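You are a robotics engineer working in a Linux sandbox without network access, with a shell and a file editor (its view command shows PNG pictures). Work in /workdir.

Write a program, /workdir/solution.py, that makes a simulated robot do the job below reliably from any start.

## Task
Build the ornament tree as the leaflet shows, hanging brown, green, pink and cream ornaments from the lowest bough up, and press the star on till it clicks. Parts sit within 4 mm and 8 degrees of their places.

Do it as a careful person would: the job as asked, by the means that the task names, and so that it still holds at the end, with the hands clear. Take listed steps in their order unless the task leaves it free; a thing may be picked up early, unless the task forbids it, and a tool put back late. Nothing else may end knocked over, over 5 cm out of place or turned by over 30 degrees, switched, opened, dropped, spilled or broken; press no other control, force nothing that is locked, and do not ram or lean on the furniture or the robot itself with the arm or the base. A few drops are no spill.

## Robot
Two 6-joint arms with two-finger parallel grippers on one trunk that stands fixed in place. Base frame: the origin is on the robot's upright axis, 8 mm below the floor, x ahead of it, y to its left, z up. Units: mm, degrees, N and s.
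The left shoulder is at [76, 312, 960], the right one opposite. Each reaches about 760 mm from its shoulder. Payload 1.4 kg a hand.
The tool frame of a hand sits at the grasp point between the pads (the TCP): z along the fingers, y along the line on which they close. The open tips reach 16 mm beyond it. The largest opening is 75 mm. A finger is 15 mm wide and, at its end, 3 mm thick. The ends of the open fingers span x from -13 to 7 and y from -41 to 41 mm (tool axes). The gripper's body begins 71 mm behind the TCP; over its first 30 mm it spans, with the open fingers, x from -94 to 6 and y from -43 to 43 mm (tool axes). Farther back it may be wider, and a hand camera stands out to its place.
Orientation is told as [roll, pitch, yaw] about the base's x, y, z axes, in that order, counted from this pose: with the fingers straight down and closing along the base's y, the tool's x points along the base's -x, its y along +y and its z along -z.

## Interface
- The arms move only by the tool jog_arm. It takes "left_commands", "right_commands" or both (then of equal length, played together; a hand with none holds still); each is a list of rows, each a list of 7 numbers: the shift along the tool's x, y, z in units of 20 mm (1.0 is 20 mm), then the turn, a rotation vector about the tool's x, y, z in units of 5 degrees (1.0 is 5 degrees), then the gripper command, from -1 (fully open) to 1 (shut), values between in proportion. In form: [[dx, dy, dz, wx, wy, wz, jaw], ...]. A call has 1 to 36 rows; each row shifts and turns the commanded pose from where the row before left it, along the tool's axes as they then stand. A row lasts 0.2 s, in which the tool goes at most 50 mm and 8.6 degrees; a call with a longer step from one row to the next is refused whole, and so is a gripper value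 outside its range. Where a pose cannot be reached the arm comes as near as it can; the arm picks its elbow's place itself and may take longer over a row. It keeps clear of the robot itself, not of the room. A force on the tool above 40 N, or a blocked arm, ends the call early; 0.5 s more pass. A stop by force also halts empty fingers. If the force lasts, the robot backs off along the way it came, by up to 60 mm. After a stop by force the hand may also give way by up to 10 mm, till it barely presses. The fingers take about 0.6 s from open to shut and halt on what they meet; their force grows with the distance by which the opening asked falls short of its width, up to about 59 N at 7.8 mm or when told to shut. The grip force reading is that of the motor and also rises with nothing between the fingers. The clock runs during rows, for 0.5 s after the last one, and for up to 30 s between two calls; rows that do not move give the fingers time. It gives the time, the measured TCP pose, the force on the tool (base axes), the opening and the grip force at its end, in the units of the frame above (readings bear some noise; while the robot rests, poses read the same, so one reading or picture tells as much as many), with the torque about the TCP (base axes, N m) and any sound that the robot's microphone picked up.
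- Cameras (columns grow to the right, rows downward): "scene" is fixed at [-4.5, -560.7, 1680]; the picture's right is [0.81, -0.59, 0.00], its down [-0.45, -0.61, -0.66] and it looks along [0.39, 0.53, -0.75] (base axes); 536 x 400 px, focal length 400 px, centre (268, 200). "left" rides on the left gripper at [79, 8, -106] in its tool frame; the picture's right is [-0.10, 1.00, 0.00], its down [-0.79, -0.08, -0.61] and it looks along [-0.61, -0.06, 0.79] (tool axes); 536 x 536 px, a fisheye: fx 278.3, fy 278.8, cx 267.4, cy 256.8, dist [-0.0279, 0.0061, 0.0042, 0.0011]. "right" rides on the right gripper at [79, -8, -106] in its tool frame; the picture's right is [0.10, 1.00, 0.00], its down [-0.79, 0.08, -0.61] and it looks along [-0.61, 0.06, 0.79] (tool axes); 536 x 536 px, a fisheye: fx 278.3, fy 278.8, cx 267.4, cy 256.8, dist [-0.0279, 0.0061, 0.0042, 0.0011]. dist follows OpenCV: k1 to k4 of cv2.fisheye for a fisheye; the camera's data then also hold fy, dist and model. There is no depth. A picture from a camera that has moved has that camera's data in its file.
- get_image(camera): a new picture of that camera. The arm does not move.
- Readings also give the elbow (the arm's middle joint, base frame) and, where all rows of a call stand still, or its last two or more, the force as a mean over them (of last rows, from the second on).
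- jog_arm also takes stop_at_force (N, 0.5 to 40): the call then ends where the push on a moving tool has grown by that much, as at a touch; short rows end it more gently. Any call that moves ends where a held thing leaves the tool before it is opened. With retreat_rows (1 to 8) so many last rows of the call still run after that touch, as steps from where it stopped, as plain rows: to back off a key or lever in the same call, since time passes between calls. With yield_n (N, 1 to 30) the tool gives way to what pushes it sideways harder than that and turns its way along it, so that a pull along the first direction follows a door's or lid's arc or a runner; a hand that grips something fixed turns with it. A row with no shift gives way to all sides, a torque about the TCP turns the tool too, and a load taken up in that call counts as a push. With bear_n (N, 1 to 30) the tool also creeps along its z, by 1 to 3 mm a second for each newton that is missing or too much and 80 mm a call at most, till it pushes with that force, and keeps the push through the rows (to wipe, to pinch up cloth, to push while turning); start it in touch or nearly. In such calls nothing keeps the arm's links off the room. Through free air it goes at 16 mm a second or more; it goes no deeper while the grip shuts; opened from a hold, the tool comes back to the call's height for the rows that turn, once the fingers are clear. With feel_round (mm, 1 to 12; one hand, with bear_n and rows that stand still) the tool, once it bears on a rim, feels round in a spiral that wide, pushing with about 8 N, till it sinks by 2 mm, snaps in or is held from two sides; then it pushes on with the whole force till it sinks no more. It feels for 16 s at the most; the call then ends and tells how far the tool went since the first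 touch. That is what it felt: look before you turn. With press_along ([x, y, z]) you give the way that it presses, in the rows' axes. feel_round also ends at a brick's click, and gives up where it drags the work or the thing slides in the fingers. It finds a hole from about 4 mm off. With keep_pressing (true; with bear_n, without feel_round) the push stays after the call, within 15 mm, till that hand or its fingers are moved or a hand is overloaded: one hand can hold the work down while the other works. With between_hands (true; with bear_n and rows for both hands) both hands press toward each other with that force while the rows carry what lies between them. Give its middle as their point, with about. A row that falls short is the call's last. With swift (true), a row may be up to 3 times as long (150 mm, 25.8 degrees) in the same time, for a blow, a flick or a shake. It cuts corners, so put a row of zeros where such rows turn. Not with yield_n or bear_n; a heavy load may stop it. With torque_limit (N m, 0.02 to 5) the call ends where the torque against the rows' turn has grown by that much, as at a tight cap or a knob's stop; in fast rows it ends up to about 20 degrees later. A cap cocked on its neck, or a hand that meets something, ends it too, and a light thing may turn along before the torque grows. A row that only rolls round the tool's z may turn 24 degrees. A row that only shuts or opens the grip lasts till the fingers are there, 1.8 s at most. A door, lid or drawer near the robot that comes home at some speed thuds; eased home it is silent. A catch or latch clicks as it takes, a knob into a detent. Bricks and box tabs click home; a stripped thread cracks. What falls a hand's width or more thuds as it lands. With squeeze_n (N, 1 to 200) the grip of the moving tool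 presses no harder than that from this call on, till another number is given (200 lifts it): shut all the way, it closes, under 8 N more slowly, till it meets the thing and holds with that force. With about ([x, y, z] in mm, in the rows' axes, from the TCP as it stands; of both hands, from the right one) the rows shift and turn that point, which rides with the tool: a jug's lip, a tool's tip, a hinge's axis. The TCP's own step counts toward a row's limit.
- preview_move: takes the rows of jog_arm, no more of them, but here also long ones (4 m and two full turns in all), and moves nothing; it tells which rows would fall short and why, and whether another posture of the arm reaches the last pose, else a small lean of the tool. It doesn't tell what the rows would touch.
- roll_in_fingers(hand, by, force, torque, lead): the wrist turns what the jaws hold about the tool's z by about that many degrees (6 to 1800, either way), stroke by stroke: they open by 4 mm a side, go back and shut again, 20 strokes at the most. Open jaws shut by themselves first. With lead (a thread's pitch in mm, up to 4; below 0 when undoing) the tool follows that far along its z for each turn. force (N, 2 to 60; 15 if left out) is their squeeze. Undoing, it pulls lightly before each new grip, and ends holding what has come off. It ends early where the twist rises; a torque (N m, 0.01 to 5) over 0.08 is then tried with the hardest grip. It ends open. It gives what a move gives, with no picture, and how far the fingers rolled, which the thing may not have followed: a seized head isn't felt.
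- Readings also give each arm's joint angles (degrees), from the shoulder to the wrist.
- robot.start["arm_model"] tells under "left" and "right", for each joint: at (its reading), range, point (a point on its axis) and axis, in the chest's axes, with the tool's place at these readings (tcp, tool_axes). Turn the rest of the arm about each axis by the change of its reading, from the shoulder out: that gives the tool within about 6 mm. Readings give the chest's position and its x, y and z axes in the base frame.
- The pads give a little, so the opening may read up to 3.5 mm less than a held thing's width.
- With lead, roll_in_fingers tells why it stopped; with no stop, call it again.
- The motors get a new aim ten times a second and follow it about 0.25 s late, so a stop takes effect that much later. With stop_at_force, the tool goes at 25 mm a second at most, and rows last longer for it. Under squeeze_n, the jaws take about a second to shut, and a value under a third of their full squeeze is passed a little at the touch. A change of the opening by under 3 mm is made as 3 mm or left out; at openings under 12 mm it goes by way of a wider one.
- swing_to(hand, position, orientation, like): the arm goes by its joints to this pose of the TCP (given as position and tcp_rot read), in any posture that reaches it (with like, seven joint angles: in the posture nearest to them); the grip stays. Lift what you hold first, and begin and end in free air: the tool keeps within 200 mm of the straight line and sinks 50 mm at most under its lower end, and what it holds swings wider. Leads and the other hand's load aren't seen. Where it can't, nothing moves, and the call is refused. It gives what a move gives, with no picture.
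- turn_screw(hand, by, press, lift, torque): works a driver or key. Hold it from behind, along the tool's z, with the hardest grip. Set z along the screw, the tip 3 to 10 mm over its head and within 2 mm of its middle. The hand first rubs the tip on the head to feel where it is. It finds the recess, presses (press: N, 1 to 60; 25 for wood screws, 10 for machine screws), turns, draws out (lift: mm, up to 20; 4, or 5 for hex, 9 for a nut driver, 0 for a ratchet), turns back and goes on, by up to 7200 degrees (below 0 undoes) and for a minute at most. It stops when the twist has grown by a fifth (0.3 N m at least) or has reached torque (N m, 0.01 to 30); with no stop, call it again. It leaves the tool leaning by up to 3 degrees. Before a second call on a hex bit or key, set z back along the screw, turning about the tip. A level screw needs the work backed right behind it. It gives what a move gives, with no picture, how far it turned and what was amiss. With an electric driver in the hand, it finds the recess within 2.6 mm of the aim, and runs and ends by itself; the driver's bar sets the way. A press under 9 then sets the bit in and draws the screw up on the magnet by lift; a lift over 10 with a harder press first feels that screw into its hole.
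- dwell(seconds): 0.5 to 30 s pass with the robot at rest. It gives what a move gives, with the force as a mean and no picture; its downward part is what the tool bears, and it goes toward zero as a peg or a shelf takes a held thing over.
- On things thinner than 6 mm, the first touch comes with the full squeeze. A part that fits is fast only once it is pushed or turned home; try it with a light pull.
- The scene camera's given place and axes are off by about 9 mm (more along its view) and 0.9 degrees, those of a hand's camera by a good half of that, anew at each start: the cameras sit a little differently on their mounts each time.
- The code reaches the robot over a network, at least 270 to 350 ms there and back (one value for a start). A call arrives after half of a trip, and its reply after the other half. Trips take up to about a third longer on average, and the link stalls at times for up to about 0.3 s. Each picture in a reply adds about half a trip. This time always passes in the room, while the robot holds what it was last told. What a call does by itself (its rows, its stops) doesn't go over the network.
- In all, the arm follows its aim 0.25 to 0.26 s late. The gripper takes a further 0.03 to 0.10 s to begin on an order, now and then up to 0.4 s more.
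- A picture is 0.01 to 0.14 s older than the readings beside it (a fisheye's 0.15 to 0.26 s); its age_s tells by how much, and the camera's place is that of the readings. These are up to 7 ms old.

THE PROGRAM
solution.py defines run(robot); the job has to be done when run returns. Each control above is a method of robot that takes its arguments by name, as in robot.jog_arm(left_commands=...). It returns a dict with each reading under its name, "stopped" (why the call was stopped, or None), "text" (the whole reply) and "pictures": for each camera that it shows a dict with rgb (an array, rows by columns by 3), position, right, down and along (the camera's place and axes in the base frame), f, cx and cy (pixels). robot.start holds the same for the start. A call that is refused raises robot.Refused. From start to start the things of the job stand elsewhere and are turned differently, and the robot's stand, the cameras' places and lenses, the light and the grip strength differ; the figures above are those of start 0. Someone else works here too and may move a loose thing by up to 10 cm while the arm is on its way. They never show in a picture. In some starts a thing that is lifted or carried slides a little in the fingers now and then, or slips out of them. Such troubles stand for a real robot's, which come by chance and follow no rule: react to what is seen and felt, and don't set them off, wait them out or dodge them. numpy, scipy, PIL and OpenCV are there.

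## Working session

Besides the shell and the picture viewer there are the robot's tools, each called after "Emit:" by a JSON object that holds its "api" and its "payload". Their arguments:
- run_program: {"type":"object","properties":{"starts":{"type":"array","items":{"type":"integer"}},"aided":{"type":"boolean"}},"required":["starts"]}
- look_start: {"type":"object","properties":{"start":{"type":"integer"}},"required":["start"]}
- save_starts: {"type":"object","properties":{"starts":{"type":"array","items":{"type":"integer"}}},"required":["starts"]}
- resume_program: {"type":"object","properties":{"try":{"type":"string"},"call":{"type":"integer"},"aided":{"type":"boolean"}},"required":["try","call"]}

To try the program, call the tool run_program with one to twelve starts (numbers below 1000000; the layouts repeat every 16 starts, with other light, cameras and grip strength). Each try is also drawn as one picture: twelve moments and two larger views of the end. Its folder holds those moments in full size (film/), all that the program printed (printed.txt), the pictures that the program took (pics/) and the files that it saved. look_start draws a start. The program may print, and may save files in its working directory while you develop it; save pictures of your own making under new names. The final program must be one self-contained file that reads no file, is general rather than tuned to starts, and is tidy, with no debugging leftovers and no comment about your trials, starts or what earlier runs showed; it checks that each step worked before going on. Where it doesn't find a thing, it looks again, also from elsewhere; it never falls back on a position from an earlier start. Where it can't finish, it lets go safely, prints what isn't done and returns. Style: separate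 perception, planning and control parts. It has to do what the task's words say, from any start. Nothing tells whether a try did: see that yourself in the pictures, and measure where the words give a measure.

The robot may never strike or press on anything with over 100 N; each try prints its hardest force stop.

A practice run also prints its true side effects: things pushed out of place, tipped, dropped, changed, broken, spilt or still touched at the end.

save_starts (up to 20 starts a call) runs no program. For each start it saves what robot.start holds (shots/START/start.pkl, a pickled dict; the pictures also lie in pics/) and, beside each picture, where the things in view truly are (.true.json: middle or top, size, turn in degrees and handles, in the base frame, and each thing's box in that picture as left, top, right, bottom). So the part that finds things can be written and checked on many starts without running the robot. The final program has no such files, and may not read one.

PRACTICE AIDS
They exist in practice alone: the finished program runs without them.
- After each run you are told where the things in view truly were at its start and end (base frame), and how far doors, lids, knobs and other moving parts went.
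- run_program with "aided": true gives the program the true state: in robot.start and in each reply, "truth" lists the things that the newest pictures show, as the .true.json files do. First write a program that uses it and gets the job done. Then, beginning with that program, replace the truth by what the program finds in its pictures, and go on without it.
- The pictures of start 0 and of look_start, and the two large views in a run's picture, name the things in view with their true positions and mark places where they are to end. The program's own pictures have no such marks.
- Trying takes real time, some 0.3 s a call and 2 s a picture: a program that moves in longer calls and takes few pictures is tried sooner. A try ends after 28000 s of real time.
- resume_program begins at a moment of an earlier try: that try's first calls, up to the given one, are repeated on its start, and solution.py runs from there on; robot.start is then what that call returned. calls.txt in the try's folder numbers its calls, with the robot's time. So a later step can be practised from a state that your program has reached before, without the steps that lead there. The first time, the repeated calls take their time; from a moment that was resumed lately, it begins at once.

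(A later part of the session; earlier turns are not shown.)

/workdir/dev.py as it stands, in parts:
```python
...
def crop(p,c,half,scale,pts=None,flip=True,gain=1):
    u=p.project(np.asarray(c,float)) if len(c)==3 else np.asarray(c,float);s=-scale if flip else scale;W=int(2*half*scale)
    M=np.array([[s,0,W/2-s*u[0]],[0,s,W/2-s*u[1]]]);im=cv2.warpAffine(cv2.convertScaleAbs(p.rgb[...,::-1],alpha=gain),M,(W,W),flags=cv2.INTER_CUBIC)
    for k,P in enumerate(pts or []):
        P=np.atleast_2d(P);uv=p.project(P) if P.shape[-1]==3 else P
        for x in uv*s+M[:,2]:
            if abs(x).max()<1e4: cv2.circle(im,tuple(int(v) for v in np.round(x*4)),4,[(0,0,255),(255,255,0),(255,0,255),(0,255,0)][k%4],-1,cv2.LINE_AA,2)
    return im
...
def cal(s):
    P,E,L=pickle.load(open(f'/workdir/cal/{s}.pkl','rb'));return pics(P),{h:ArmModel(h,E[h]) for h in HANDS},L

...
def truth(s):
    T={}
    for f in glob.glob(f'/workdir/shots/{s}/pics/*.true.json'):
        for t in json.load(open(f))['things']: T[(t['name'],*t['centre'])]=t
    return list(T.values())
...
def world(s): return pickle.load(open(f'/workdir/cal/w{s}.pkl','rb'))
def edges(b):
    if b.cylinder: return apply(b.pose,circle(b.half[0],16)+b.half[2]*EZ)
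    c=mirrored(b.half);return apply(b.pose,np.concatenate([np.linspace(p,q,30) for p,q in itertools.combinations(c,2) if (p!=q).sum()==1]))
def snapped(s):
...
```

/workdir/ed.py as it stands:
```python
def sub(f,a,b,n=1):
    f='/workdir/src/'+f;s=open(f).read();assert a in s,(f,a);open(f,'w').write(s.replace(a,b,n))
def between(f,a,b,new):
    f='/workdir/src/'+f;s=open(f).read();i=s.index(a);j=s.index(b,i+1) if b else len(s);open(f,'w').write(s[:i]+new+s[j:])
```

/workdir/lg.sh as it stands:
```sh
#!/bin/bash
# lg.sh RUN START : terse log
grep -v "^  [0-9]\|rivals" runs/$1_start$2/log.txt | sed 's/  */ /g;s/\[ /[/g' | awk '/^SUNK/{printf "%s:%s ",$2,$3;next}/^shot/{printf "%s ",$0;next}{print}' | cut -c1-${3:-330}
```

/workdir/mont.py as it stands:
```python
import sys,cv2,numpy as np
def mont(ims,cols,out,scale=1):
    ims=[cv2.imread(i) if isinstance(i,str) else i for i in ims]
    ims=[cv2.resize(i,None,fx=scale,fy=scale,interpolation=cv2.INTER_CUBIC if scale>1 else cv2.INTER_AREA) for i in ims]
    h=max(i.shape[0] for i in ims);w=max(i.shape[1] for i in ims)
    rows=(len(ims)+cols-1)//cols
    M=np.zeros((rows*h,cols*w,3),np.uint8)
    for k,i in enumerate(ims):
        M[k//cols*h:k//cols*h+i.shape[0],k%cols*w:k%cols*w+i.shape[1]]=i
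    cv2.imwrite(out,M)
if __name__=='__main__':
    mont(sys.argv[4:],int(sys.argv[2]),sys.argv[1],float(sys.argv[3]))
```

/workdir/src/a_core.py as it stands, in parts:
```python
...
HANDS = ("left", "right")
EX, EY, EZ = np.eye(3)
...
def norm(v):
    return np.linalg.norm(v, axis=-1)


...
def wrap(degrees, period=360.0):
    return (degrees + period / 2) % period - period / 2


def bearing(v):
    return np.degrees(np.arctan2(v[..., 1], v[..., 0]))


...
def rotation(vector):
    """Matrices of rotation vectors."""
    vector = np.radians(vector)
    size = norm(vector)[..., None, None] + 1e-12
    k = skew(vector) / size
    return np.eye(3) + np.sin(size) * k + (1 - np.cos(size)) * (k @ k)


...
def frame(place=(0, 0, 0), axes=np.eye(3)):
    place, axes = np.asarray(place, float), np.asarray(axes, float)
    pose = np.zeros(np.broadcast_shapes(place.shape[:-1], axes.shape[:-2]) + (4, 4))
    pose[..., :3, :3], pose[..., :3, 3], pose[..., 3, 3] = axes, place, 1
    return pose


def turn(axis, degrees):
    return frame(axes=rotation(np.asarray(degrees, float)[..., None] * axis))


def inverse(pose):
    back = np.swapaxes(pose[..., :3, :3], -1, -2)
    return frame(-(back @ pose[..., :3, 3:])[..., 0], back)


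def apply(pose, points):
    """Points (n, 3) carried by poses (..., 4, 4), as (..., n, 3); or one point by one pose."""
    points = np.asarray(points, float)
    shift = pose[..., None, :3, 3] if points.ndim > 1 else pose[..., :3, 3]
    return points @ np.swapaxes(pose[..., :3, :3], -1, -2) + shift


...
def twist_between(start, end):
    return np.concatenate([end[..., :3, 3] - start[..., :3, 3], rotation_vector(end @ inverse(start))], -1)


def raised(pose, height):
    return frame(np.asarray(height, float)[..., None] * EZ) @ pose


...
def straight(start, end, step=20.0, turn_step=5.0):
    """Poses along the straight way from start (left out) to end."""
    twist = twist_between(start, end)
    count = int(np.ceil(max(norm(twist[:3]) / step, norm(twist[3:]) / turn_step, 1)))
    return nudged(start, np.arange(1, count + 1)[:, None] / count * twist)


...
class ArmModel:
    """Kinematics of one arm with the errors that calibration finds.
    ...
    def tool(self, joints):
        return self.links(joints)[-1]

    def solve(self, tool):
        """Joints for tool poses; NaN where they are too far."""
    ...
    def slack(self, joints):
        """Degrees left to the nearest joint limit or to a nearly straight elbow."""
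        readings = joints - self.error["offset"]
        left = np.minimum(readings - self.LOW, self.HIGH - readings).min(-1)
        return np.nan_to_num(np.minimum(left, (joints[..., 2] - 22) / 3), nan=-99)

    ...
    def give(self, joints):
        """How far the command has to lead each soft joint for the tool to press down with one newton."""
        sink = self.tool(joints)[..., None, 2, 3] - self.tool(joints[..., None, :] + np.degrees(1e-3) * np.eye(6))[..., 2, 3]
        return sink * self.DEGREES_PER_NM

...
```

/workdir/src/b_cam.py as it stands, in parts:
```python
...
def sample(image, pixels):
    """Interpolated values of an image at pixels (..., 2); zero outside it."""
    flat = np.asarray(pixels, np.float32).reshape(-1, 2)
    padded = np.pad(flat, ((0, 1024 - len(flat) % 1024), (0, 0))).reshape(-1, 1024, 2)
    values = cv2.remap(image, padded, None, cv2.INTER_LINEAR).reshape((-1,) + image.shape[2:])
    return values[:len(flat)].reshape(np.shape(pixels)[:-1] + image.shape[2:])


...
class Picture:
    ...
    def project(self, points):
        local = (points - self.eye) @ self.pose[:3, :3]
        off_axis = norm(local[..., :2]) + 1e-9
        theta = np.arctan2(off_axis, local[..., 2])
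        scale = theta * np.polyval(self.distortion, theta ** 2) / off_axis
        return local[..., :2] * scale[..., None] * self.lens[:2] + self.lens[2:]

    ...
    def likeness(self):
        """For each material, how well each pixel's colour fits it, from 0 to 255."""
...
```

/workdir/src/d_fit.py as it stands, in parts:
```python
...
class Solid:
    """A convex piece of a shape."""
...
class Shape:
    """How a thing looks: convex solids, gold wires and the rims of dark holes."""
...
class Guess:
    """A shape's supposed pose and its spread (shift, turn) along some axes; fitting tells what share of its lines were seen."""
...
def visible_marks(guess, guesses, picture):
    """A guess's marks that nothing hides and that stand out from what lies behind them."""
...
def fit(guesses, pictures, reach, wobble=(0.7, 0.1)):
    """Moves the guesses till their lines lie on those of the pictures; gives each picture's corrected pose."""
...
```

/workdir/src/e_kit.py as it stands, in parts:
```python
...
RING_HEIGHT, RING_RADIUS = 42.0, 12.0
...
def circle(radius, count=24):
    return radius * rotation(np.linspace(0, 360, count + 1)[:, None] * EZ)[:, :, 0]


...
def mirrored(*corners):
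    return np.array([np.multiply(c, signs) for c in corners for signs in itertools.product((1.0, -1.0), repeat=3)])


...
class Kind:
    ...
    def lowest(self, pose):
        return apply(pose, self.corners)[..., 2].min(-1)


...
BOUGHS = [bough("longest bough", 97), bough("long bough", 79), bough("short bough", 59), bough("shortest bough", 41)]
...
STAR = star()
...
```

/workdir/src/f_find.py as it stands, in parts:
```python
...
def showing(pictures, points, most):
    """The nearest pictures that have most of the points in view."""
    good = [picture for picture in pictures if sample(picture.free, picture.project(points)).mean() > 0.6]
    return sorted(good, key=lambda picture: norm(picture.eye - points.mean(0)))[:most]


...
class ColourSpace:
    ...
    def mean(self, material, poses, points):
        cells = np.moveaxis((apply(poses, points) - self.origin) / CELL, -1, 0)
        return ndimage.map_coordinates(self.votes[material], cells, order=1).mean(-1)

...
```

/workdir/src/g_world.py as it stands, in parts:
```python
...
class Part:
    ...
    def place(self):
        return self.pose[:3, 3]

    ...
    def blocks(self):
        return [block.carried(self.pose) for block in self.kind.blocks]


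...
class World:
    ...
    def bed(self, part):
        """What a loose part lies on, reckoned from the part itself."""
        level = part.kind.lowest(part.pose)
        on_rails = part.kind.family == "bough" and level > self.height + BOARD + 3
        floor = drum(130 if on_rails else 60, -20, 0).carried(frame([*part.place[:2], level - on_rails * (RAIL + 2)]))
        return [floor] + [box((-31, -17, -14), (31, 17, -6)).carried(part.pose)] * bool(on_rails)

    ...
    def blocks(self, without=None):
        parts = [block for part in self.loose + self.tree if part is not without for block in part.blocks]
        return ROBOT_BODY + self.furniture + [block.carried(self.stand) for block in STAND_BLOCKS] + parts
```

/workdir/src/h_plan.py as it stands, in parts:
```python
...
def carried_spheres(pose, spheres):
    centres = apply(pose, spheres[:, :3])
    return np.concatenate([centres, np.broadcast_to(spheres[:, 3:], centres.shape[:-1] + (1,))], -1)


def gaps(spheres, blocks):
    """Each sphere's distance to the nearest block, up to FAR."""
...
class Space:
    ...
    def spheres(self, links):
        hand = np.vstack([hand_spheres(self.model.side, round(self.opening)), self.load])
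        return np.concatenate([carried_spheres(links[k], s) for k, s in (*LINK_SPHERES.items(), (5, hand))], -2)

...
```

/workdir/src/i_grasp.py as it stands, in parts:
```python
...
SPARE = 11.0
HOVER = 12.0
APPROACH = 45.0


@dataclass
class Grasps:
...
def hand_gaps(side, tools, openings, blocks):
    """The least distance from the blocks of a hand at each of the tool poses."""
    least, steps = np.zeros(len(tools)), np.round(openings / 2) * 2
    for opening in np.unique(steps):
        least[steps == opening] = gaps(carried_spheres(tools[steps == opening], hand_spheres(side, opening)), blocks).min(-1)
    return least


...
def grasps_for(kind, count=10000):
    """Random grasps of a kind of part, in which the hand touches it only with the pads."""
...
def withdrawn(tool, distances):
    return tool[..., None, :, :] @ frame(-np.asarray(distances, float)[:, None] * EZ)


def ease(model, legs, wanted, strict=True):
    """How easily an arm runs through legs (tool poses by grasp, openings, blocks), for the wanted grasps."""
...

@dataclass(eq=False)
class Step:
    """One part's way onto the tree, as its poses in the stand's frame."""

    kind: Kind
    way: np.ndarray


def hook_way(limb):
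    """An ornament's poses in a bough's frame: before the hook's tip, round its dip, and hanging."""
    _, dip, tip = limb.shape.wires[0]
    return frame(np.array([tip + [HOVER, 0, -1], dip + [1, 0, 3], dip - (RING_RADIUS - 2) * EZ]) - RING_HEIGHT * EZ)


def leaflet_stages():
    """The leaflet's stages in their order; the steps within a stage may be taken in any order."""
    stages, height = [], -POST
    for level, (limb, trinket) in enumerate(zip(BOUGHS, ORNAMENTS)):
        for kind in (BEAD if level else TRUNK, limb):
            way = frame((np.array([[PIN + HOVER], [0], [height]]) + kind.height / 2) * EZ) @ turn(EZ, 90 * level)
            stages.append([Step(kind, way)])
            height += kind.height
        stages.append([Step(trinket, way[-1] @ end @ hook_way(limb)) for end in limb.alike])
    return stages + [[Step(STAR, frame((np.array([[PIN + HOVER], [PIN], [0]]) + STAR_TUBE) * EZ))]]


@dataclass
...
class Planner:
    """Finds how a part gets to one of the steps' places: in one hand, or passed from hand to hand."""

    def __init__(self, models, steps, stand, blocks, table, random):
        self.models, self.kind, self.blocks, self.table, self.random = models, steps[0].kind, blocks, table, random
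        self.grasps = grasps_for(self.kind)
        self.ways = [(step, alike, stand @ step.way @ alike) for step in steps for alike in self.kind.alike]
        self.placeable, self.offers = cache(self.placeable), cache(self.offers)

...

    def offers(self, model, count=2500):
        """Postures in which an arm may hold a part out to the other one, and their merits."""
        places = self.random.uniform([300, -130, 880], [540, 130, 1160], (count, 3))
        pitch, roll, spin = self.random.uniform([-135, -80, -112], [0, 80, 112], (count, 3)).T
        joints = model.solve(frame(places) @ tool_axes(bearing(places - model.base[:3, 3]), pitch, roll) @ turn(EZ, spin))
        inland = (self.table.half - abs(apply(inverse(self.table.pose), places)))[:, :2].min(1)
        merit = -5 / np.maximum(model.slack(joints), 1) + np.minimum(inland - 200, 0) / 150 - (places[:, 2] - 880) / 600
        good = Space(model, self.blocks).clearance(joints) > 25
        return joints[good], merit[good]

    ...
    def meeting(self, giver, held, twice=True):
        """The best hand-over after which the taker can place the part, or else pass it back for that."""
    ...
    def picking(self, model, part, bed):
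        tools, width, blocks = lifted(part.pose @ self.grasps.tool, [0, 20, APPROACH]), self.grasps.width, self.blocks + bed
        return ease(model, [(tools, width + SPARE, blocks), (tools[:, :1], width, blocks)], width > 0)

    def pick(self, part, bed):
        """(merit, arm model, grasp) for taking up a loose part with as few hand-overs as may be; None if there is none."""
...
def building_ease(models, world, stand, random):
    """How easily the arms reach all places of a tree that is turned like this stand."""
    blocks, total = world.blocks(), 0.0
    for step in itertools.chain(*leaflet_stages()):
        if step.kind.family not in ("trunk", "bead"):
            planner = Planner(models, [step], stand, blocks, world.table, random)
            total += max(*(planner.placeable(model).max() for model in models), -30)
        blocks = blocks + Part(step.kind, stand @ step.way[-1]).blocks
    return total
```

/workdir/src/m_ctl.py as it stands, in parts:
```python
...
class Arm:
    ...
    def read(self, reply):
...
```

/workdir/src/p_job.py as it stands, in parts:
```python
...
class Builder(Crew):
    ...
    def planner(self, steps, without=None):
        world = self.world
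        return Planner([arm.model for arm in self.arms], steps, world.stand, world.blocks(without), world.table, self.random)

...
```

View /workdir/v/d.png

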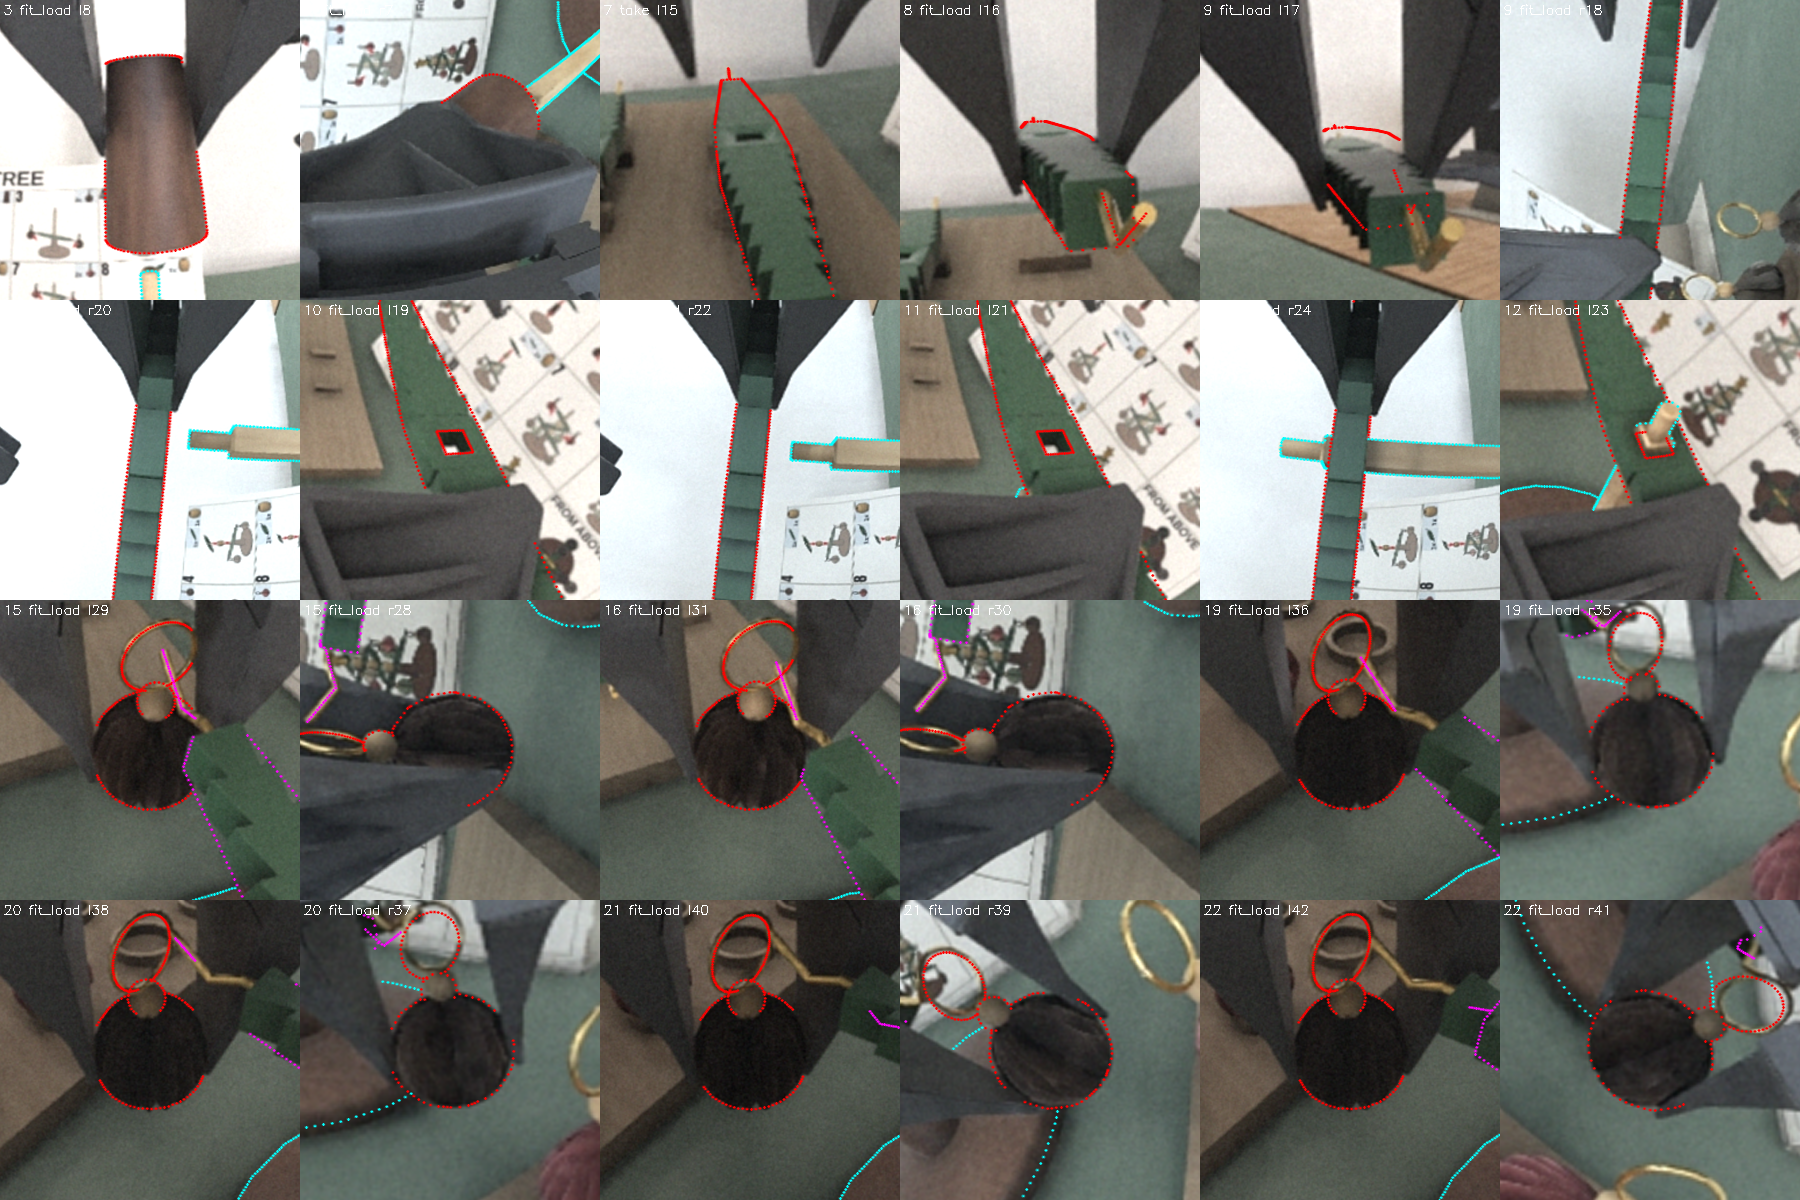

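```bash
cd /workdir
cat src/c_cal.py | sed -n 1,164p | grep -n "def \|^class \|\"\"\"" ; cat src/e4.py mkcal.py mkworld.py; sed -n '/^class Calibration/,/def misses/p' src/c_cal.py | head -60
```

```text
1:def keypoints(picture):
12:def match_keypoints(first, second, rays_first, rays_second):
13:    """Index pairs of mutually best descriptors that fit one rigid motion."""
27:def sum_by(index, values):
33:def landmarks(pictures):
34:    """Points seen in several pictures: their places, and picture, point and pixel of each sighting."""
57:def model_slopes(picture, errors):
58:    """How a picture's pose (6), lens (3) and mount (6) change with each error of its arm."""
68:def pixel_slopes(picture, points):
69:    """Pixels of points, and their slopes by the point's place and by the camera's pose and lens."""
77:def finger_misses(pictures, reach):
78:    """How far the open fingertips' edges are drawn off the seen ones, and the slopes by mount and lens."""
97:def block_rows(values, columns, width):
102:class Calibration:
103:    """Fits both arms' errors to the landmarks and finger outlines in a set of pictures."""
107:    def __init__(self, pictures, models):
128:    def level(self, tilt, pictures):
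129:        """Takes out the tilt with which an upright thing showed in some of the pictures."""
136:    def improve(self, tolerance):
import pickle
def run(robot):
    arms={h:Arm(robot,h) for h in HANDS};P=[]
    def travel(a,q):
        o=arms[HANDS[a.hand=='left']];a.run_path(Space(a.model,ROBOT_BODY+UNEXPLORED+arm_blocks(o.model,o.joints)).path(a.joints,q));print(a.hand,a.reply['time_s'],a.tool[:3,3],a.force)
    try:
        for a in arms.values():
            print(a.follow(straight(a.tool,frame([*a.tool[:2,3],1065])@tool_axes(0,-25))))
        for a in arms.values(): travel(a,PARKED)
        for a in arms.values():
            for q in SURVEY: travel(a,q);P.append(a.picture())
            travel(a,PARKED)
    finally:
        print(a.reply['text']);pickle.dump([p.__dict__ for p in P],open('pics.pkl','wb'))
exec(open('dev.py').read())
for s in map(int,sys.argv[1:]):
    P=pics(glob.glob(f'runs/00[67]_start{s}/pics.pkl')[0]);M={h:ArmModel(h) for h in HANDS};t0=time.time()
    C=Calibration(P,M);T,V=find_stand(P);C.level(np.degrees(np.cross(EZ,T[:3,2])),V);T,V=find_stand(P)
    t=[t for t in truth(s) if 'stand' in t['name']][0];d=T[:3,3]-np.add(t['centre'],[0,0,112.5])
    print(s,round(time.time()-t0),d,np.degrees(np.cross(EZ,T[:3,2])),wrap(bearing(T[:3,0])-t['yaw'],90).round(1),np.median(C.miss).round(2),np.array([M[h].error['offset'][1] for h in HANDS]))
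    for p in P: p.__dict__.pop('likeness');p.__dict__.pop('colours')
    pickle.dump(([p.__dict__ for p in P],{h:M[h].errors for h in HANDS},(C.cloud,T)),open(f'cal/{s}.pkl','wb'))
exec(open('dev.py').read())
for s in map(int,sys.argv[1:]):
    P,M,(L,T)=cal(s);t0=time.time();W=World(P,L,T);pickle.dump(W,open(f'cal/w{s}.pkl','wb'))
    B=inverse(W.boards[1].pose);A=inverse(W.boards[0].pose)
    print(s,round(time.time()-t0),len(W.loose),[p.kind.name for p in W.loose if not any(norm(p.place-c)<27 for c,_,_ in true_places(s,p.kind,T))],np.mean([apply(B,p.place) for p in W.loose if 'drop' in p.kind.name],0).round(),np.mean([apply(A,p.place) for p in W.loose if 'bough' in p.kind.name],0).round(),[round(angle(p.pose[:3,2],EZ)) for p in W.loose])
class Calibration:
    """Fits both arms' errors to the landmarks and finger outlines in a set of pictures."""

    SIZE = len(ArmModel.USUAL)

    def __init__(self, pictures, models):
        self.pictures, self.models = pictures, models
        self.places, self.view, self.point, self.seen = landmarks(pictures)
        if len(self.places) < 30:
            raise Setback("too few landmarks to calibrate by")
        count, size = len(pictures), self.SIZE
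        # Besides its arm's errors, each picture has a small shift and turn and some play in the first joint.
        spread = np.r_[ArmModel.SPREAD, ArmModel.SPREAD, np.tile([0.4] * 3 + [0.04] * 3 + [0.11], count)]
        self.state = np.r_[models["left"].errors, models["right"].errors, np.zeros(7 * count)]
        self.stiffness = np.diag(spread ** -2.0)
        self.pull = self.stiffness @ np.r_[ArmModel.USUAL, ArmModel.USUAL, np.zeros(7 * count)]
        self.chain = np.zeros((count, 9, len(spread)))
        for k, picture in enumerate(pictures):
            slopes, first = model_slopes(picture, models[picture.hand].errors), HANDS.index(picture.hand) * size
            self.chain[k, :, first:first + size] = slopes[:9]
            self.chain[k, :6, 2 * size + 7 * k:2 * size + 7 * k + 7] = np.column_stack([np.eye(6), slopes[:6, 0]])
        for tolerance in (12, 8, 6, 4, 3, 2, 1.5, 1, 1, 0.7, 0.7):
            self.improve(tolerance)
        if np.median(self.miss) > 1:
            raise Setback("the pictures do not agree with one another")

    def level(self, tilt, pictures):
        """Takes out the tilt with which an upright thing showed in some of the pictures."""
        rows = self.chain[[picture in pictures for picture in self.pictures], 3:5].mean(0) / 0.02
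        self.stiffness += rows.T @ rows
        self.pull += rows.T @ (rows @ self.state - 1.2 * tilt[:2] / 0.02)
        for tolerance in (0.7, 1, 0.7, 0.7):
            self.improve(tolerance)

    def improve(self, tolerance):
        parts = [pixel_slopes(picture, self.places[self.point[self.view == k]]) for k, picture in enumerate(self.pictures)]
        pixels, by_place, by_camera = map(np.concatenate, zip(*parts))
        self.miss = norm(pixels - self.seen)
        weight = (2 / np.sqrt(1 + (self.miss / tolerance) ** 2))[:, None, None]
        by_place, residual, count = by_place * weight, ((pixels - self.seen) * weight[:, 0]).ravel(), len(self.places)
        cameras = block_rows(by_camera * weight, self.view, len(self.pictures))
        points = block_rows(by_place, self.point, count)
        spread = np.linalg.inv(sum_by(self.point, np.swapaxes(by_place, 1, 2) @ by_place) + 1e-4 * np.eye(3))
        freedom, coupling = block_rows(spread, np.arange(count), count), cameras.T @ points
        flat = self.chain.reshape(-1, len(self.state))
        normal = flat.T @ ((cameras.T @ cameras - coupling @ freedom @ coupling.T) @ flat) + self.stiffness
        slope = flat.T @ (cameras.T @ residual - coupling @ (freedom @ (points.T @ residual)))
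        for k, hand in enumerate(HANDS, 1):
            rows, misses = finger_misses([p for p in self.pictures if p.hand == hand], 3 + 2 * tolerance)
            own = slice(k * self.SIZE - 9, k * self.SIZE)
            normal[own, own] += rows.T @ rows
            slope[own] += rows.T @ misses
        step = -np.linalg.solve(normal, slope + self.stiffness @ self.state - self.pull)
        self.places = self.places - (freedom @ (points.T @ residual + coupling.T @ (flat @ step))).reshape(-1, 3)
        self.state += step
        self.cloud = self.places[(sum_by(self.point, 1.0 * (self.miss < 1)) >= 3) & (np.trace(spread, 0, 1, 2) < 50)]
        for k, hand in enumerate(HANDS):
            self.models[hand].set_errors(self.state[k * self.SIZE:(k + 1) * self.SIZE])
        for picture, chain in zip(self.pictures, self.chain):
            picture.place(self.models[picture.hand])
```

```bash
cd /workdir && python3 - <<'EOF'
from ed import *
between('i_grasp.py','@dataclass(eq=False)\nclass Step','def hook_way','''@dataclass(eq=False)
class Step:
    """One part's way onto the tree, as its poses in the stand's frame."""

    kind: Kind
    way: np.ndarray

    def variants(self):
        """(cost, way): the way itself, and makeshifts that leave the part to swing or slide into its place."""
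        if self.kind.family == "ornament":
            ring = frame(RING_HEIGHT * EZ)
            return [(norm(turns) / 8, self.way @ ring @ frame(axes=rotation(turns)) @ inverse(ring))
                    for turns in itertools.product((0, 20, -20, 40, -40), (0, 20, -20), [0])]
        heights = {"bough": (0, 25, 70, 130), "star": (0,)}.get(self.kind.family, (0, 25))
        return [(height / 25, raised(self.way, [0, 0, height])) for height in heights
                if height < self.way[1, 2, 3] - self.way[2, 2, 3] - 12]


@dataclass
class Route:
    step: Step
    way: np.ndarray
    cost: float


''')
between('i_grasp.py','    def __init__(self, models, steps','    def offers(','''    def __init__(self, models, steps, stand, blocks, table, random, leeway=0.0):
        self.models, self.kind, self.blocks, self.table, self.random = models, steps[0].kind, blocks, table, random
        self.stand, self.leeway, self.grasps = stand, leeway, grasps_for(self.kind)
        routes = [Route(step, way @ alike, cost) for step in steps for cost, way in step.variants() for alike in self.kind.alike]
        self.routes = sorted(routes, key=lambda route: route.cost)
        self.placeable, self.offers = cache(self.placeable), cache(self.offers)

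    def partner(self, model):
        return self.models[model is self.models[0]]

    def placing(self, model, grasps, route, strict=True):
        """For each grasp, the merit of taking the part along a route and letting go of it."""
        way = self.stand @ route.way
        dense = np.concatenate([way[:1]] + [straight(a, b, 25) for a, b in itertools.pairwise(way)])[::-1]
        wanted = grasps.placing > -np.inf
        if self.kind is STAR:
            pressing = model.solve(way[-1] @ grasps.tool)
            wanted &= model.slack(pressing + STAR_PUSHES[-1] * model.give(pressing)) > 3 * strict
        elif self.kind.family == "ornament":
            wanted &= gaps(carried_spheres(dense, self.kind.spheres[:1]), self.blocks).min() > -5
        else:
            dense = np.concatenate([dense, way[1] @ turn(EZ, [WIGGLE, -WIGGLE])])
        leaving = withdrawn(way[-1] @ grasps.tool, [0, 15, 30, APPROACH])
        legs = [(dense @ grasps.tool[:, None], grasps.width, self.blocks),
                (leaving, grasps.width + SPARE, self.blocks + Part(self.kind, way[-1]).blocks)]
        return grasps.placing - route.cost + ease(model, legs, wanted, strict)

    def placeable(self, model):
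        merits = [self.placing(model, self.grasps, route) for route in self.routes if route.cost <= self.leeway]
        return self.grasps.carrying + np.max(merits, 0)

    def route_for(self, model, grasp):
        """The best route for an arm that holds the part like this; None if there is none."""
        best, chosen = -np.inf, None
        for route in self.routes:
            if route.cost < min(-best, self.leeway + 3) and (merit := self.placing(model, grasp, route, strict=False)[0]) > best:
                best, chosen = merit, route
        return chosen

''')
sub('i_grasp.py','APPROACH = 45.0\n','APPROACH = 45.0\nWIGGLE = 4.0\nSTAR_PUSHES = (3, 6, 9, 13, 17, 21, 25, 29, 33)\n')
sub('i_grasp.py','Planner(models, [step], stand, blocks, world.table, random)\n            total += max(*(planner.placeable(model).max() for model in models), -30)',
 'Planner(models, [step], stand, blocks, world.table, random)\n            total += max(*(planner.placeable(model).max() for model in models), -30)')
EOF
cat > t2.py <<'EOF'
exec(open('dev.py').read())
M=[ArmModel(h) for h in HANDS];rng=np.random.default_rng(0);N={1:'L',-1:'R'}
FAM=os.environ.get('FAM','tr bo or be st')
for s in map(int,sys.argv[1:]):
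  for yaw in (0,90):
    W=snapped(s);t0=time.time();W.stand=frame(W.stand[:3,3])@turn(EZ,yaw+[t for t in truth(s) if 'stand' in t['name']][0]['yaw']);out=[]
    M=list(cal(s)[1].values())
    for stage in leaflet_stages():
      while stage:
        k=stage[0].kind;parts=[p for p in W.loose if p.kind is k];st=stage[0];r='none'
        if parts and k.family[:2] in FAM:
            p=parts[0]
            for lee in (0,3,6):
                P=Planner(M,stage,W.stand,W.blocks(p),W.table,rng,lee);o=P.pick(p,W.bed(p))
                if o or all(P.picking(m,p,W.bed(p)).max()<-99 for m in M): break
            if o:
                mer,m,g=o;r=N[m.side]
                for _ in range(3):
                    w=P.route_for(m,g)
                    if w: st=w.step;r+='*'*round(w.cost);break
                    me=P.meeting(m,g);m=P.partner(m);g=me.grasp;r+=N[m.side]
                r+=f'{-mer:.0f}'
            else: r='XXX('+''.join(N[m.side] for m in M if P.picking(m,p,W.bed(p)).max()>-99)+'/'+''.join(N[m.side] for m in M if P.placeable(m).max()>-99)+')'
            out.append(k.family[:2]+':'+r)
        if parts: W.loose.remove(parts[0])
        stage.remove(st);W.built.append(Part(k,st.way[-1]))
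    print(s,round(time.time()-t0),round(wrap(bearing(W.stand[:3,0]),180)),*out,flush=True)
EOF
(timeout 560 python3 t2.py 1 7 11 > o1 2>&1 & timeout 560 python3 t2.py 12 3 6 > o2 2>&1; wait; cat o1 o2)
```

```text
1 34 -18 tr:RL4 bo:LR14 or:RL3 or:RLR**10 be:R2 bo:LR8 or:R1 or:L3 be:R1 bo:LR6 or:R2 or:RLR5 be:R1 bo:LR6 or:R2 or:RLR6 st:XXX(/LR)
1 31 72 tr:RL3 bo:LR11 or:RL3 or:R**4 be:R2 bo:LR7 or:R2 or:RLR5 be:R2 bo:LR6 or:R2 or:RLR5 be:R1 bo:LR6 or:R2 or:RLR5 st:XXX(/LR)
7 42 -12 tr:L2 bo:LR7 or:RL3 or:LRL******10 be:R2 bo:LR6 or:R2 or:L2 be:R2 bo:LR6 or:R2 or:RLR5 be:L2 bo:LR6 or:R2 or:RL6 st:LR4
7 36 78 tr:L2 bo:LR7 or:RL3 or:R1 be:R2 bo:LR6 or:L2 or:RLR**10 be:R2 bo:LR6 or:R2 or:L2 be:L2 bo:LR6 or:R2 or:RLR5 st:LR3
11 40 69 tr:L1 bo:LR***9 or:R2 or:L2 be:R1 bo:LR7 or:R2 or:RL5 be:R1 bo:LR6 or:R2 or:L2 be:R1 bo:LR6 or:R**4 or:R2 st:LR3
11 46 -21 tr:L1 bo:LRL11 or:R2 or:R**5 be:R1 bo:LR*7 or:R2 or:RL4 be:R1 bo:LR6 or:R2 or:R4 be:R1 bo:LR6 or:R2 or:RL**6 st:LR5
12 44 70 tr:RL3 bo:XXX(/LR) or:L2 or:L3 be:L2 bo:LR9 or:L1 or:RLR9 be:RL4 bo:LR6 or:L2 or:R2 be:RL3 bo:LR6 or:L2 or:RLR5 st:XXX(/LR)
12 49 -20 tr:RL3 bo:XXX(/LR) or:L2 or:RLR*****11 be:L2 bo:LR9 or:R1 or:L3 be:RL4 bo:LR6 or:L2 or:RLR**8 be:RL3 bo:LR6 or:L2 or:R2 st:XXX(/LR)
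3 49 73 tr:RL4 bo:LRL*14 or:R2 or:L1 be:R1 bo:LR10 or:R2 or:RLR5 be:R1 bo:LR7 or:R2 or:RL**6 be:R1 bo:LR6 or:R2 or:R**5 st:XXX(/LR)
3 48 -17 tr:RL4 bo:LRL12 or:R2 or:RLR5 be:R1 bo:LR10 or:R2 or:L2 be:R1 bo:LR7 or:R2 or:RLR5 be:R1 bo:LR6 or:R2 or:R****8 st:XXX(/LR)
6 36 -67 tr:R2 bo:LR***9 or:RL3 or:R1 be:R1 bo:LR7 or:L2 or:RL4 be:R1 bo:LR5 or:L2 or:R2 be:L1 bo:LR6 or:R2 or:L2 st:XXX(/LR)
6 39 23 tr:R2 bo:LR***8 or:RL3 or:LRL4 be:R1 bo:LR6 or:L2 or:RL3 be:R1 bo:LR6 or:L2 or:R2 be:L1 bo:LR5 or:R2 or:L2 st:XXX(/LR)
```

```bash
cd /workdir && cat > t6.py <<'EOF'
exec(open('dev.py').read())
ims=[]
for s in (1,3,6,12,13,0,4,7,11):
    P,M,_=cal(s);W=snapped(s);st=[p for p in W.loose if p.kind is STAR][0];g=Guess(STAR.shape,st.pose)
    for p in showing(P,st.place+mirrored((15,15,10)),3)[::2]:
        h=70*278/norm(st.place-p.eye);ims.append(crop(p,st.place,h,150/h,[np.vstack([apply(g.pose,m[1]) for m in visible_marks(g,[g],p)])[::2],edges(W.boards[0])],gain=1.2)[:298,:298])
    W.loose=[st];Pl=Planner(list(M.values()),leaflet_stages()[-1],W.stand,W.blocks(st),W.table,None);m=M['left']
    G=Pl.grasps;T=st.pose@G.tool;ok=m.slack(m.solve(T))>5
    print(s,apply(inverse(W.boards[0].pose),st.place).round(),round(STAR.lowest(st.pose)-W.height),ok.sum(),[round(hand_gaps(1,T[ok],G.width[ok]+SPARE,b).max(),1) for b in (W.bed(st),[W.table],W.boards,W.furniture+W.bed(st))])
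cv2.imwrite('v/a.png',np.vstack([np.hstack(ims[k:k+6]) for k in range(0,18,6)]))
EOF
timeout 200 python3 t6.py
```

```text
1 [-157.  127.   14.] -7 419 [np.float64(8.2), np.float64(3.9), np.float64(27.2), np.float64(2.2)]
3 [-149.   38.   17.] -1 571 [np.float64(6.7), np.float64(5.6), np.float64(3.7), np.float64(-4.0)]
6 [-154.   34.   18.] -10 868 [np.float64(18.7), np.float64(8.8), np.float64(6.1), np.float64(-4.7)]
12 [-130. -102.   20.] 11 538 [np.float64(7.1), np.float64(17.8), np.float64(0.6), np.float64(0.6)]
13 [-154.  -31.   20.] 2 845 [np.float64(5.6), np.float64(7.3), np.float64(8.7), np.float64(-4.6)]
0 [ -51. -145.   14.] -4 586 [np.float64(28.0), np.float64(23.8), np.float64(5.8), np.float64(5.8)]
4 [-153.  -83.   18.] -1 1053 [np.float64(29.6), np.float64(28.7), np.float64(10.7), np.float64(10.7)]
7 [  45. -152.   17.] 2 304 [np.float64(22.2), np.float64(24.1), np.float64(6.1), np.float64(6.1)]
11 [ -97. -147.   17.] -2 987 [np.float64(29.0), np.float64(27.4), np.float64(9.4), np.float64(9.4)]
```

View /workdir/v/a.png

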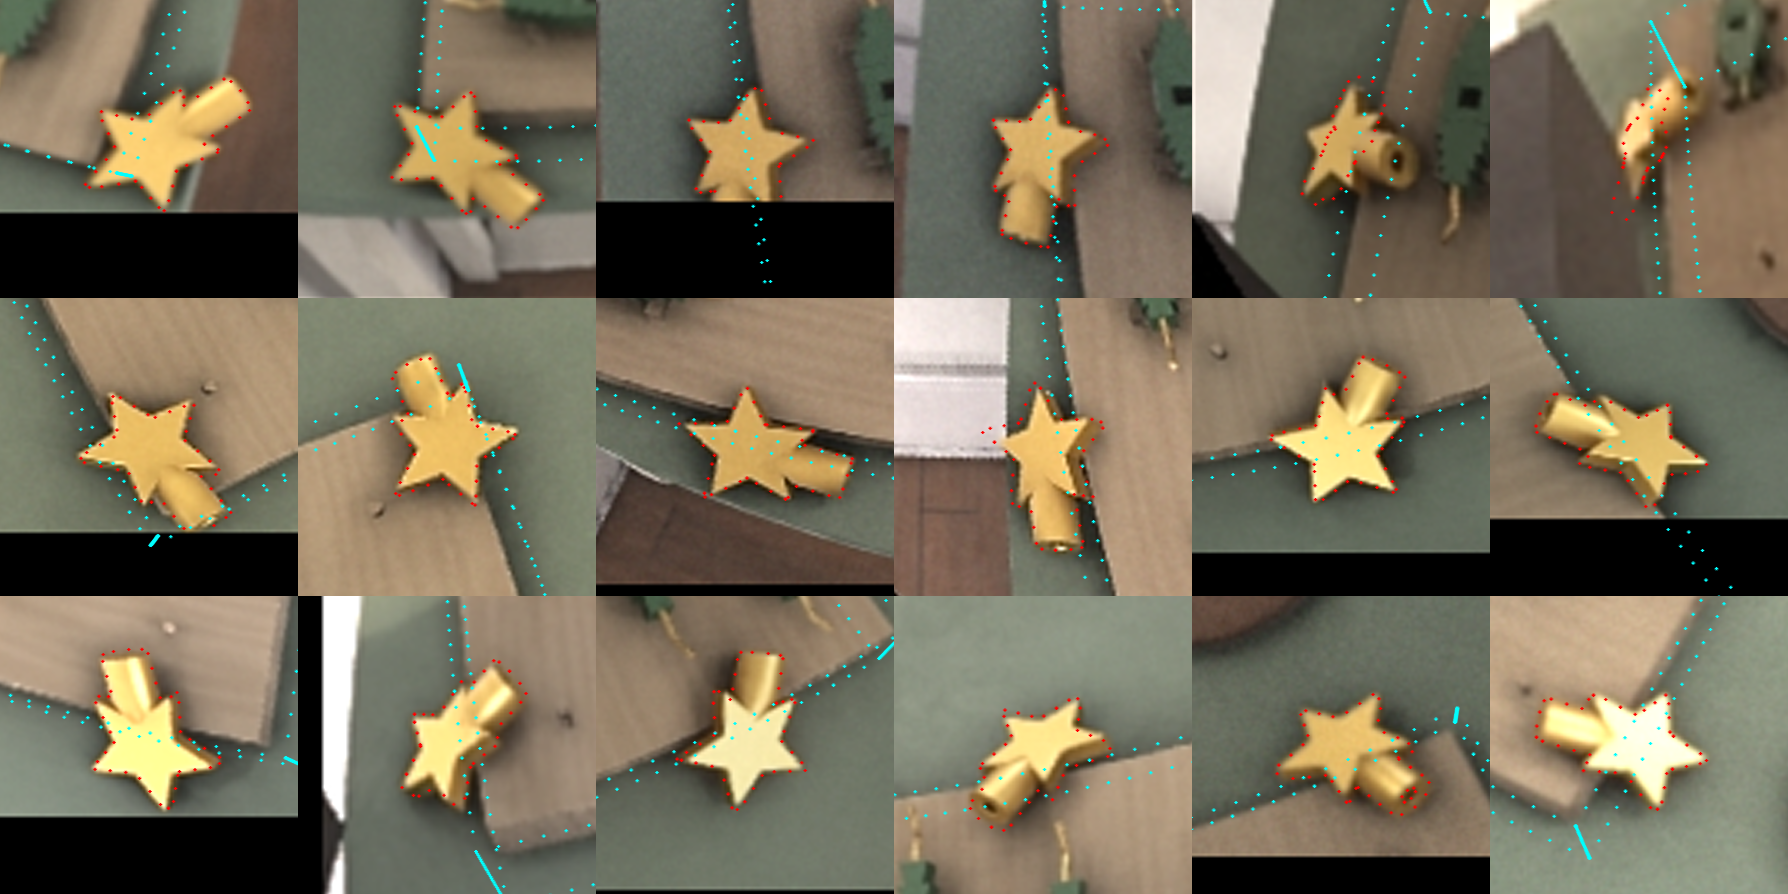

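```bash
cd /workdir && cat > t7.py <<'EOF'
exec(open('dev.py').read())
print({(t['name'],*t['size']) for s in range(16) for t in truth(s) if 'board' in t['name'] or 'star' in t['name']})
for s in (1,3,6,12,13,0,4,7):
    P,M,_=cal(s);W=snapped(s);o=[]
    for b in W.boards:
        c=frame([*b.pose[:2,3],W.height+9],b.pose[:3,:3]);V=showing(P,apply(c,circle(140,8)),6);t0=time.time();r=[]
        g=Guess(Shape([Solid('board',mirrored((140,135,9)))]),c,(10,10,2,.3,.3,4));fit([g],V,16)
        o+=[twist_between(c,g.pose).round(1),round(g.support,2)]
        # side offsets
        for ax,h in((0,140),(1,135)):
          e=[]
          for sg in(1,-1):
            d=np.arange(-16,17,1.);pts=np.zeros((33,40,3));pts[...,ax]=sg*(h+d)[:,None];pts[...,1-ax]=np.linspace(-120,120,40);pts[...,2]=9
            v=np.min([np.where(sample(p.free,p.project(apply(g.pose,pts)))>0,1-sample(p.likeness['table'],p.project(apply(g.pose,pts)))/255,1) for p in V],0).mean(1);e.append(h+d[np.argmin(np.gradient(v))])
          o.append(sum(e))
    print(s,*o,round(time.time()-t0,1))
EOF
timeout 200 python3 t7.py
```

```text
set()
1 [ 5.4  1.3  0.6 -0.1  0.6 -0. ] 0.84 286.0 273.0 [ 3.1  1.   1.3 -0.5  0.7 -0.1] 0.74 284.0 275.0 0.6
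3 [4.6 0.7 0.8 0.4 0.4 0.6] 0.78 286.0 275.0 [-1.5 -0.7 -0.3  0.  -0.   0. ] 0.78 283.0 271.0 0.6
6 [ 0.7  0.   0.8 -0.1  0.1 -0.1] 0.83 287.0 278.0 [-0.2 -2.3 -0.7  0.2  0.1 -0.2] 0.67 284.0 275.0 0.4
12 [ 3.5  3.4 -0.6 -0.   0.3 -0.5] 0.8 282.0 273.0 [ 0.6 -1.8  1.4  0.1  0.7  0.1] 0.71 284.0 275.0 0.6
13 [ 3.4  3.5  0.1 -0.1  0.5  0.9] 0.84 285.0 275.0 [ 2.9 -0.  -1.4 -0.3  0.7 -0.7] 0.63 284.0 274.0 0.5
0 [ 2.1  1.9 -0.  -0.1  0.2  1. ] 0.82 285.0 277.0 [ 3.2 -0.   0.3  0.2  0.6  0.8] 0.72 284.0 272.0 0.5
4 [-0.8  5.8  0.3 -0.2  0.1 -0.1] 0.71 284.0 283.0 [ 1.3  2.9 -2.2  0.2  0.4  0.5] 0.75 279.0 270.0 0.5
7 [ 2.5 -0.3  2.2 -0.2  0.3 -0.7] 0.81 285.0 274.0 [ 0.  -0.5  1.  -0.   0.3  0.4] 0.67 284.0 274.0 0.5
```

```bash
cd /workdir && cat > t8.py <<'EOF'
exec(open('dev.py').read())
for s in (12,1,3):
  W=snapped(s);m=cal(s)[1]['left'];p=[p for p in W.loose if p.kind is BOUGHS[0]][0];r=np.random.default_rng(0);n=200000
  x=r.uniform(-95,95,n);sl=r.uniform(-85,85,n);pi=r.uniform(0,360,n);sp=r.choice([0,180],n);yw=r.choice([0,0,-10,10],n);tip=r.uniform(1.5,5,n)
  ac=np.interp(abs(x),[16,97],[25,12]);le=np.radians(abs(sl));w=ac*np.cos(le)+12*np.sin(le);st=abs(ac*np.sin(le)-12*np.cos(le));d=16-tip-st/2
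  T=p.pose@frame(x[:,None]*EX)@turn(EZ,sp+yw)@turn(EX,sl)@turn(EY,pi)@frame(-d[:,None]*EZ);q=m.solve(T);k=(m.slack(q)>3)&(T[:,2,2]<0);B=W.blocks(p)+W.bed(p)
  print(s,p.place,k.sum())
  for spare in(11,6):
    for y in(0,1):
      j=np.flatnonzero(k&((yw!=0)==y));g=hand_gaps(1,T[j],w[j]+spare,B);o=j[g>1];print(' ',spare,y,len(j),len(o),g.max().round(1),[np.array([x[i],sl[i],m.slack(q[i]),g[j==i][0]]).round() for i in o[np.argsort(abs(sl[o]))[:2]]])
EOF
timeout 200 python3 t8.py
```

```text
12 [645.33 521.06 760.23] 20317
  11 0 9969 320 3.9 [array([-93., -21.,   4.,   3.]), array([-89.,  21.,   4.,   3.])]
  11 1 10348 358 4.2 [array([-55., -16.,   3.,   1.]), array([ 72., -17.,   4.,   2.])]
  6 0 9969 700 5.0 [array([-93., -21.,   4.,   4.]), array([-89.,  21.,   4.,   4.])]
  6 1 10348 737 5.3 [array([-55., -16.,   3.,   2.]), array([ 72., -17.,   4.,   3.])]
1 [656.35 291.73 759.8 ] 23862
  11 0 11980 720 4.9 [array([ 54., -12.,   3.,   1.]), array([ 94., -13.,   4.,   2.])]
  11 1 11882 637 5.1 [array([83., -6.,  3.,  4.]), array([54., -6.,  4.,  1.])]
  6 0 11980 1174 5.6 [array([ 54., -12.,   3.,   2.]), array([ 94., -13.,   4.,   2.])]
  6 1 11882 1058 5.6 [array([83., -6.,  3.,  4.]), array([54., -6.,  4.,  2.])]
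3 [643.13 262.74 774.01] 25200
  11 0 12338 783 5.3 [array([-83., -13.,   3.,   4.]), array([-82., -13.,   4.,   3.])]
  11 1 12862 835 5.2 [array([45., -7.,  4.,  4.]), array([95.,  8.,  3.,  4.])]
  6 0 12338 1318 5.8 [array([-83., -13.,   3.,   5.]), array([-82., -13.,   4.,   4.])]
  6 1 12862 1373 5.7 [array([65.,  7.,  4.,  2.]), array([45., -7.,  4.,  4.])]
```

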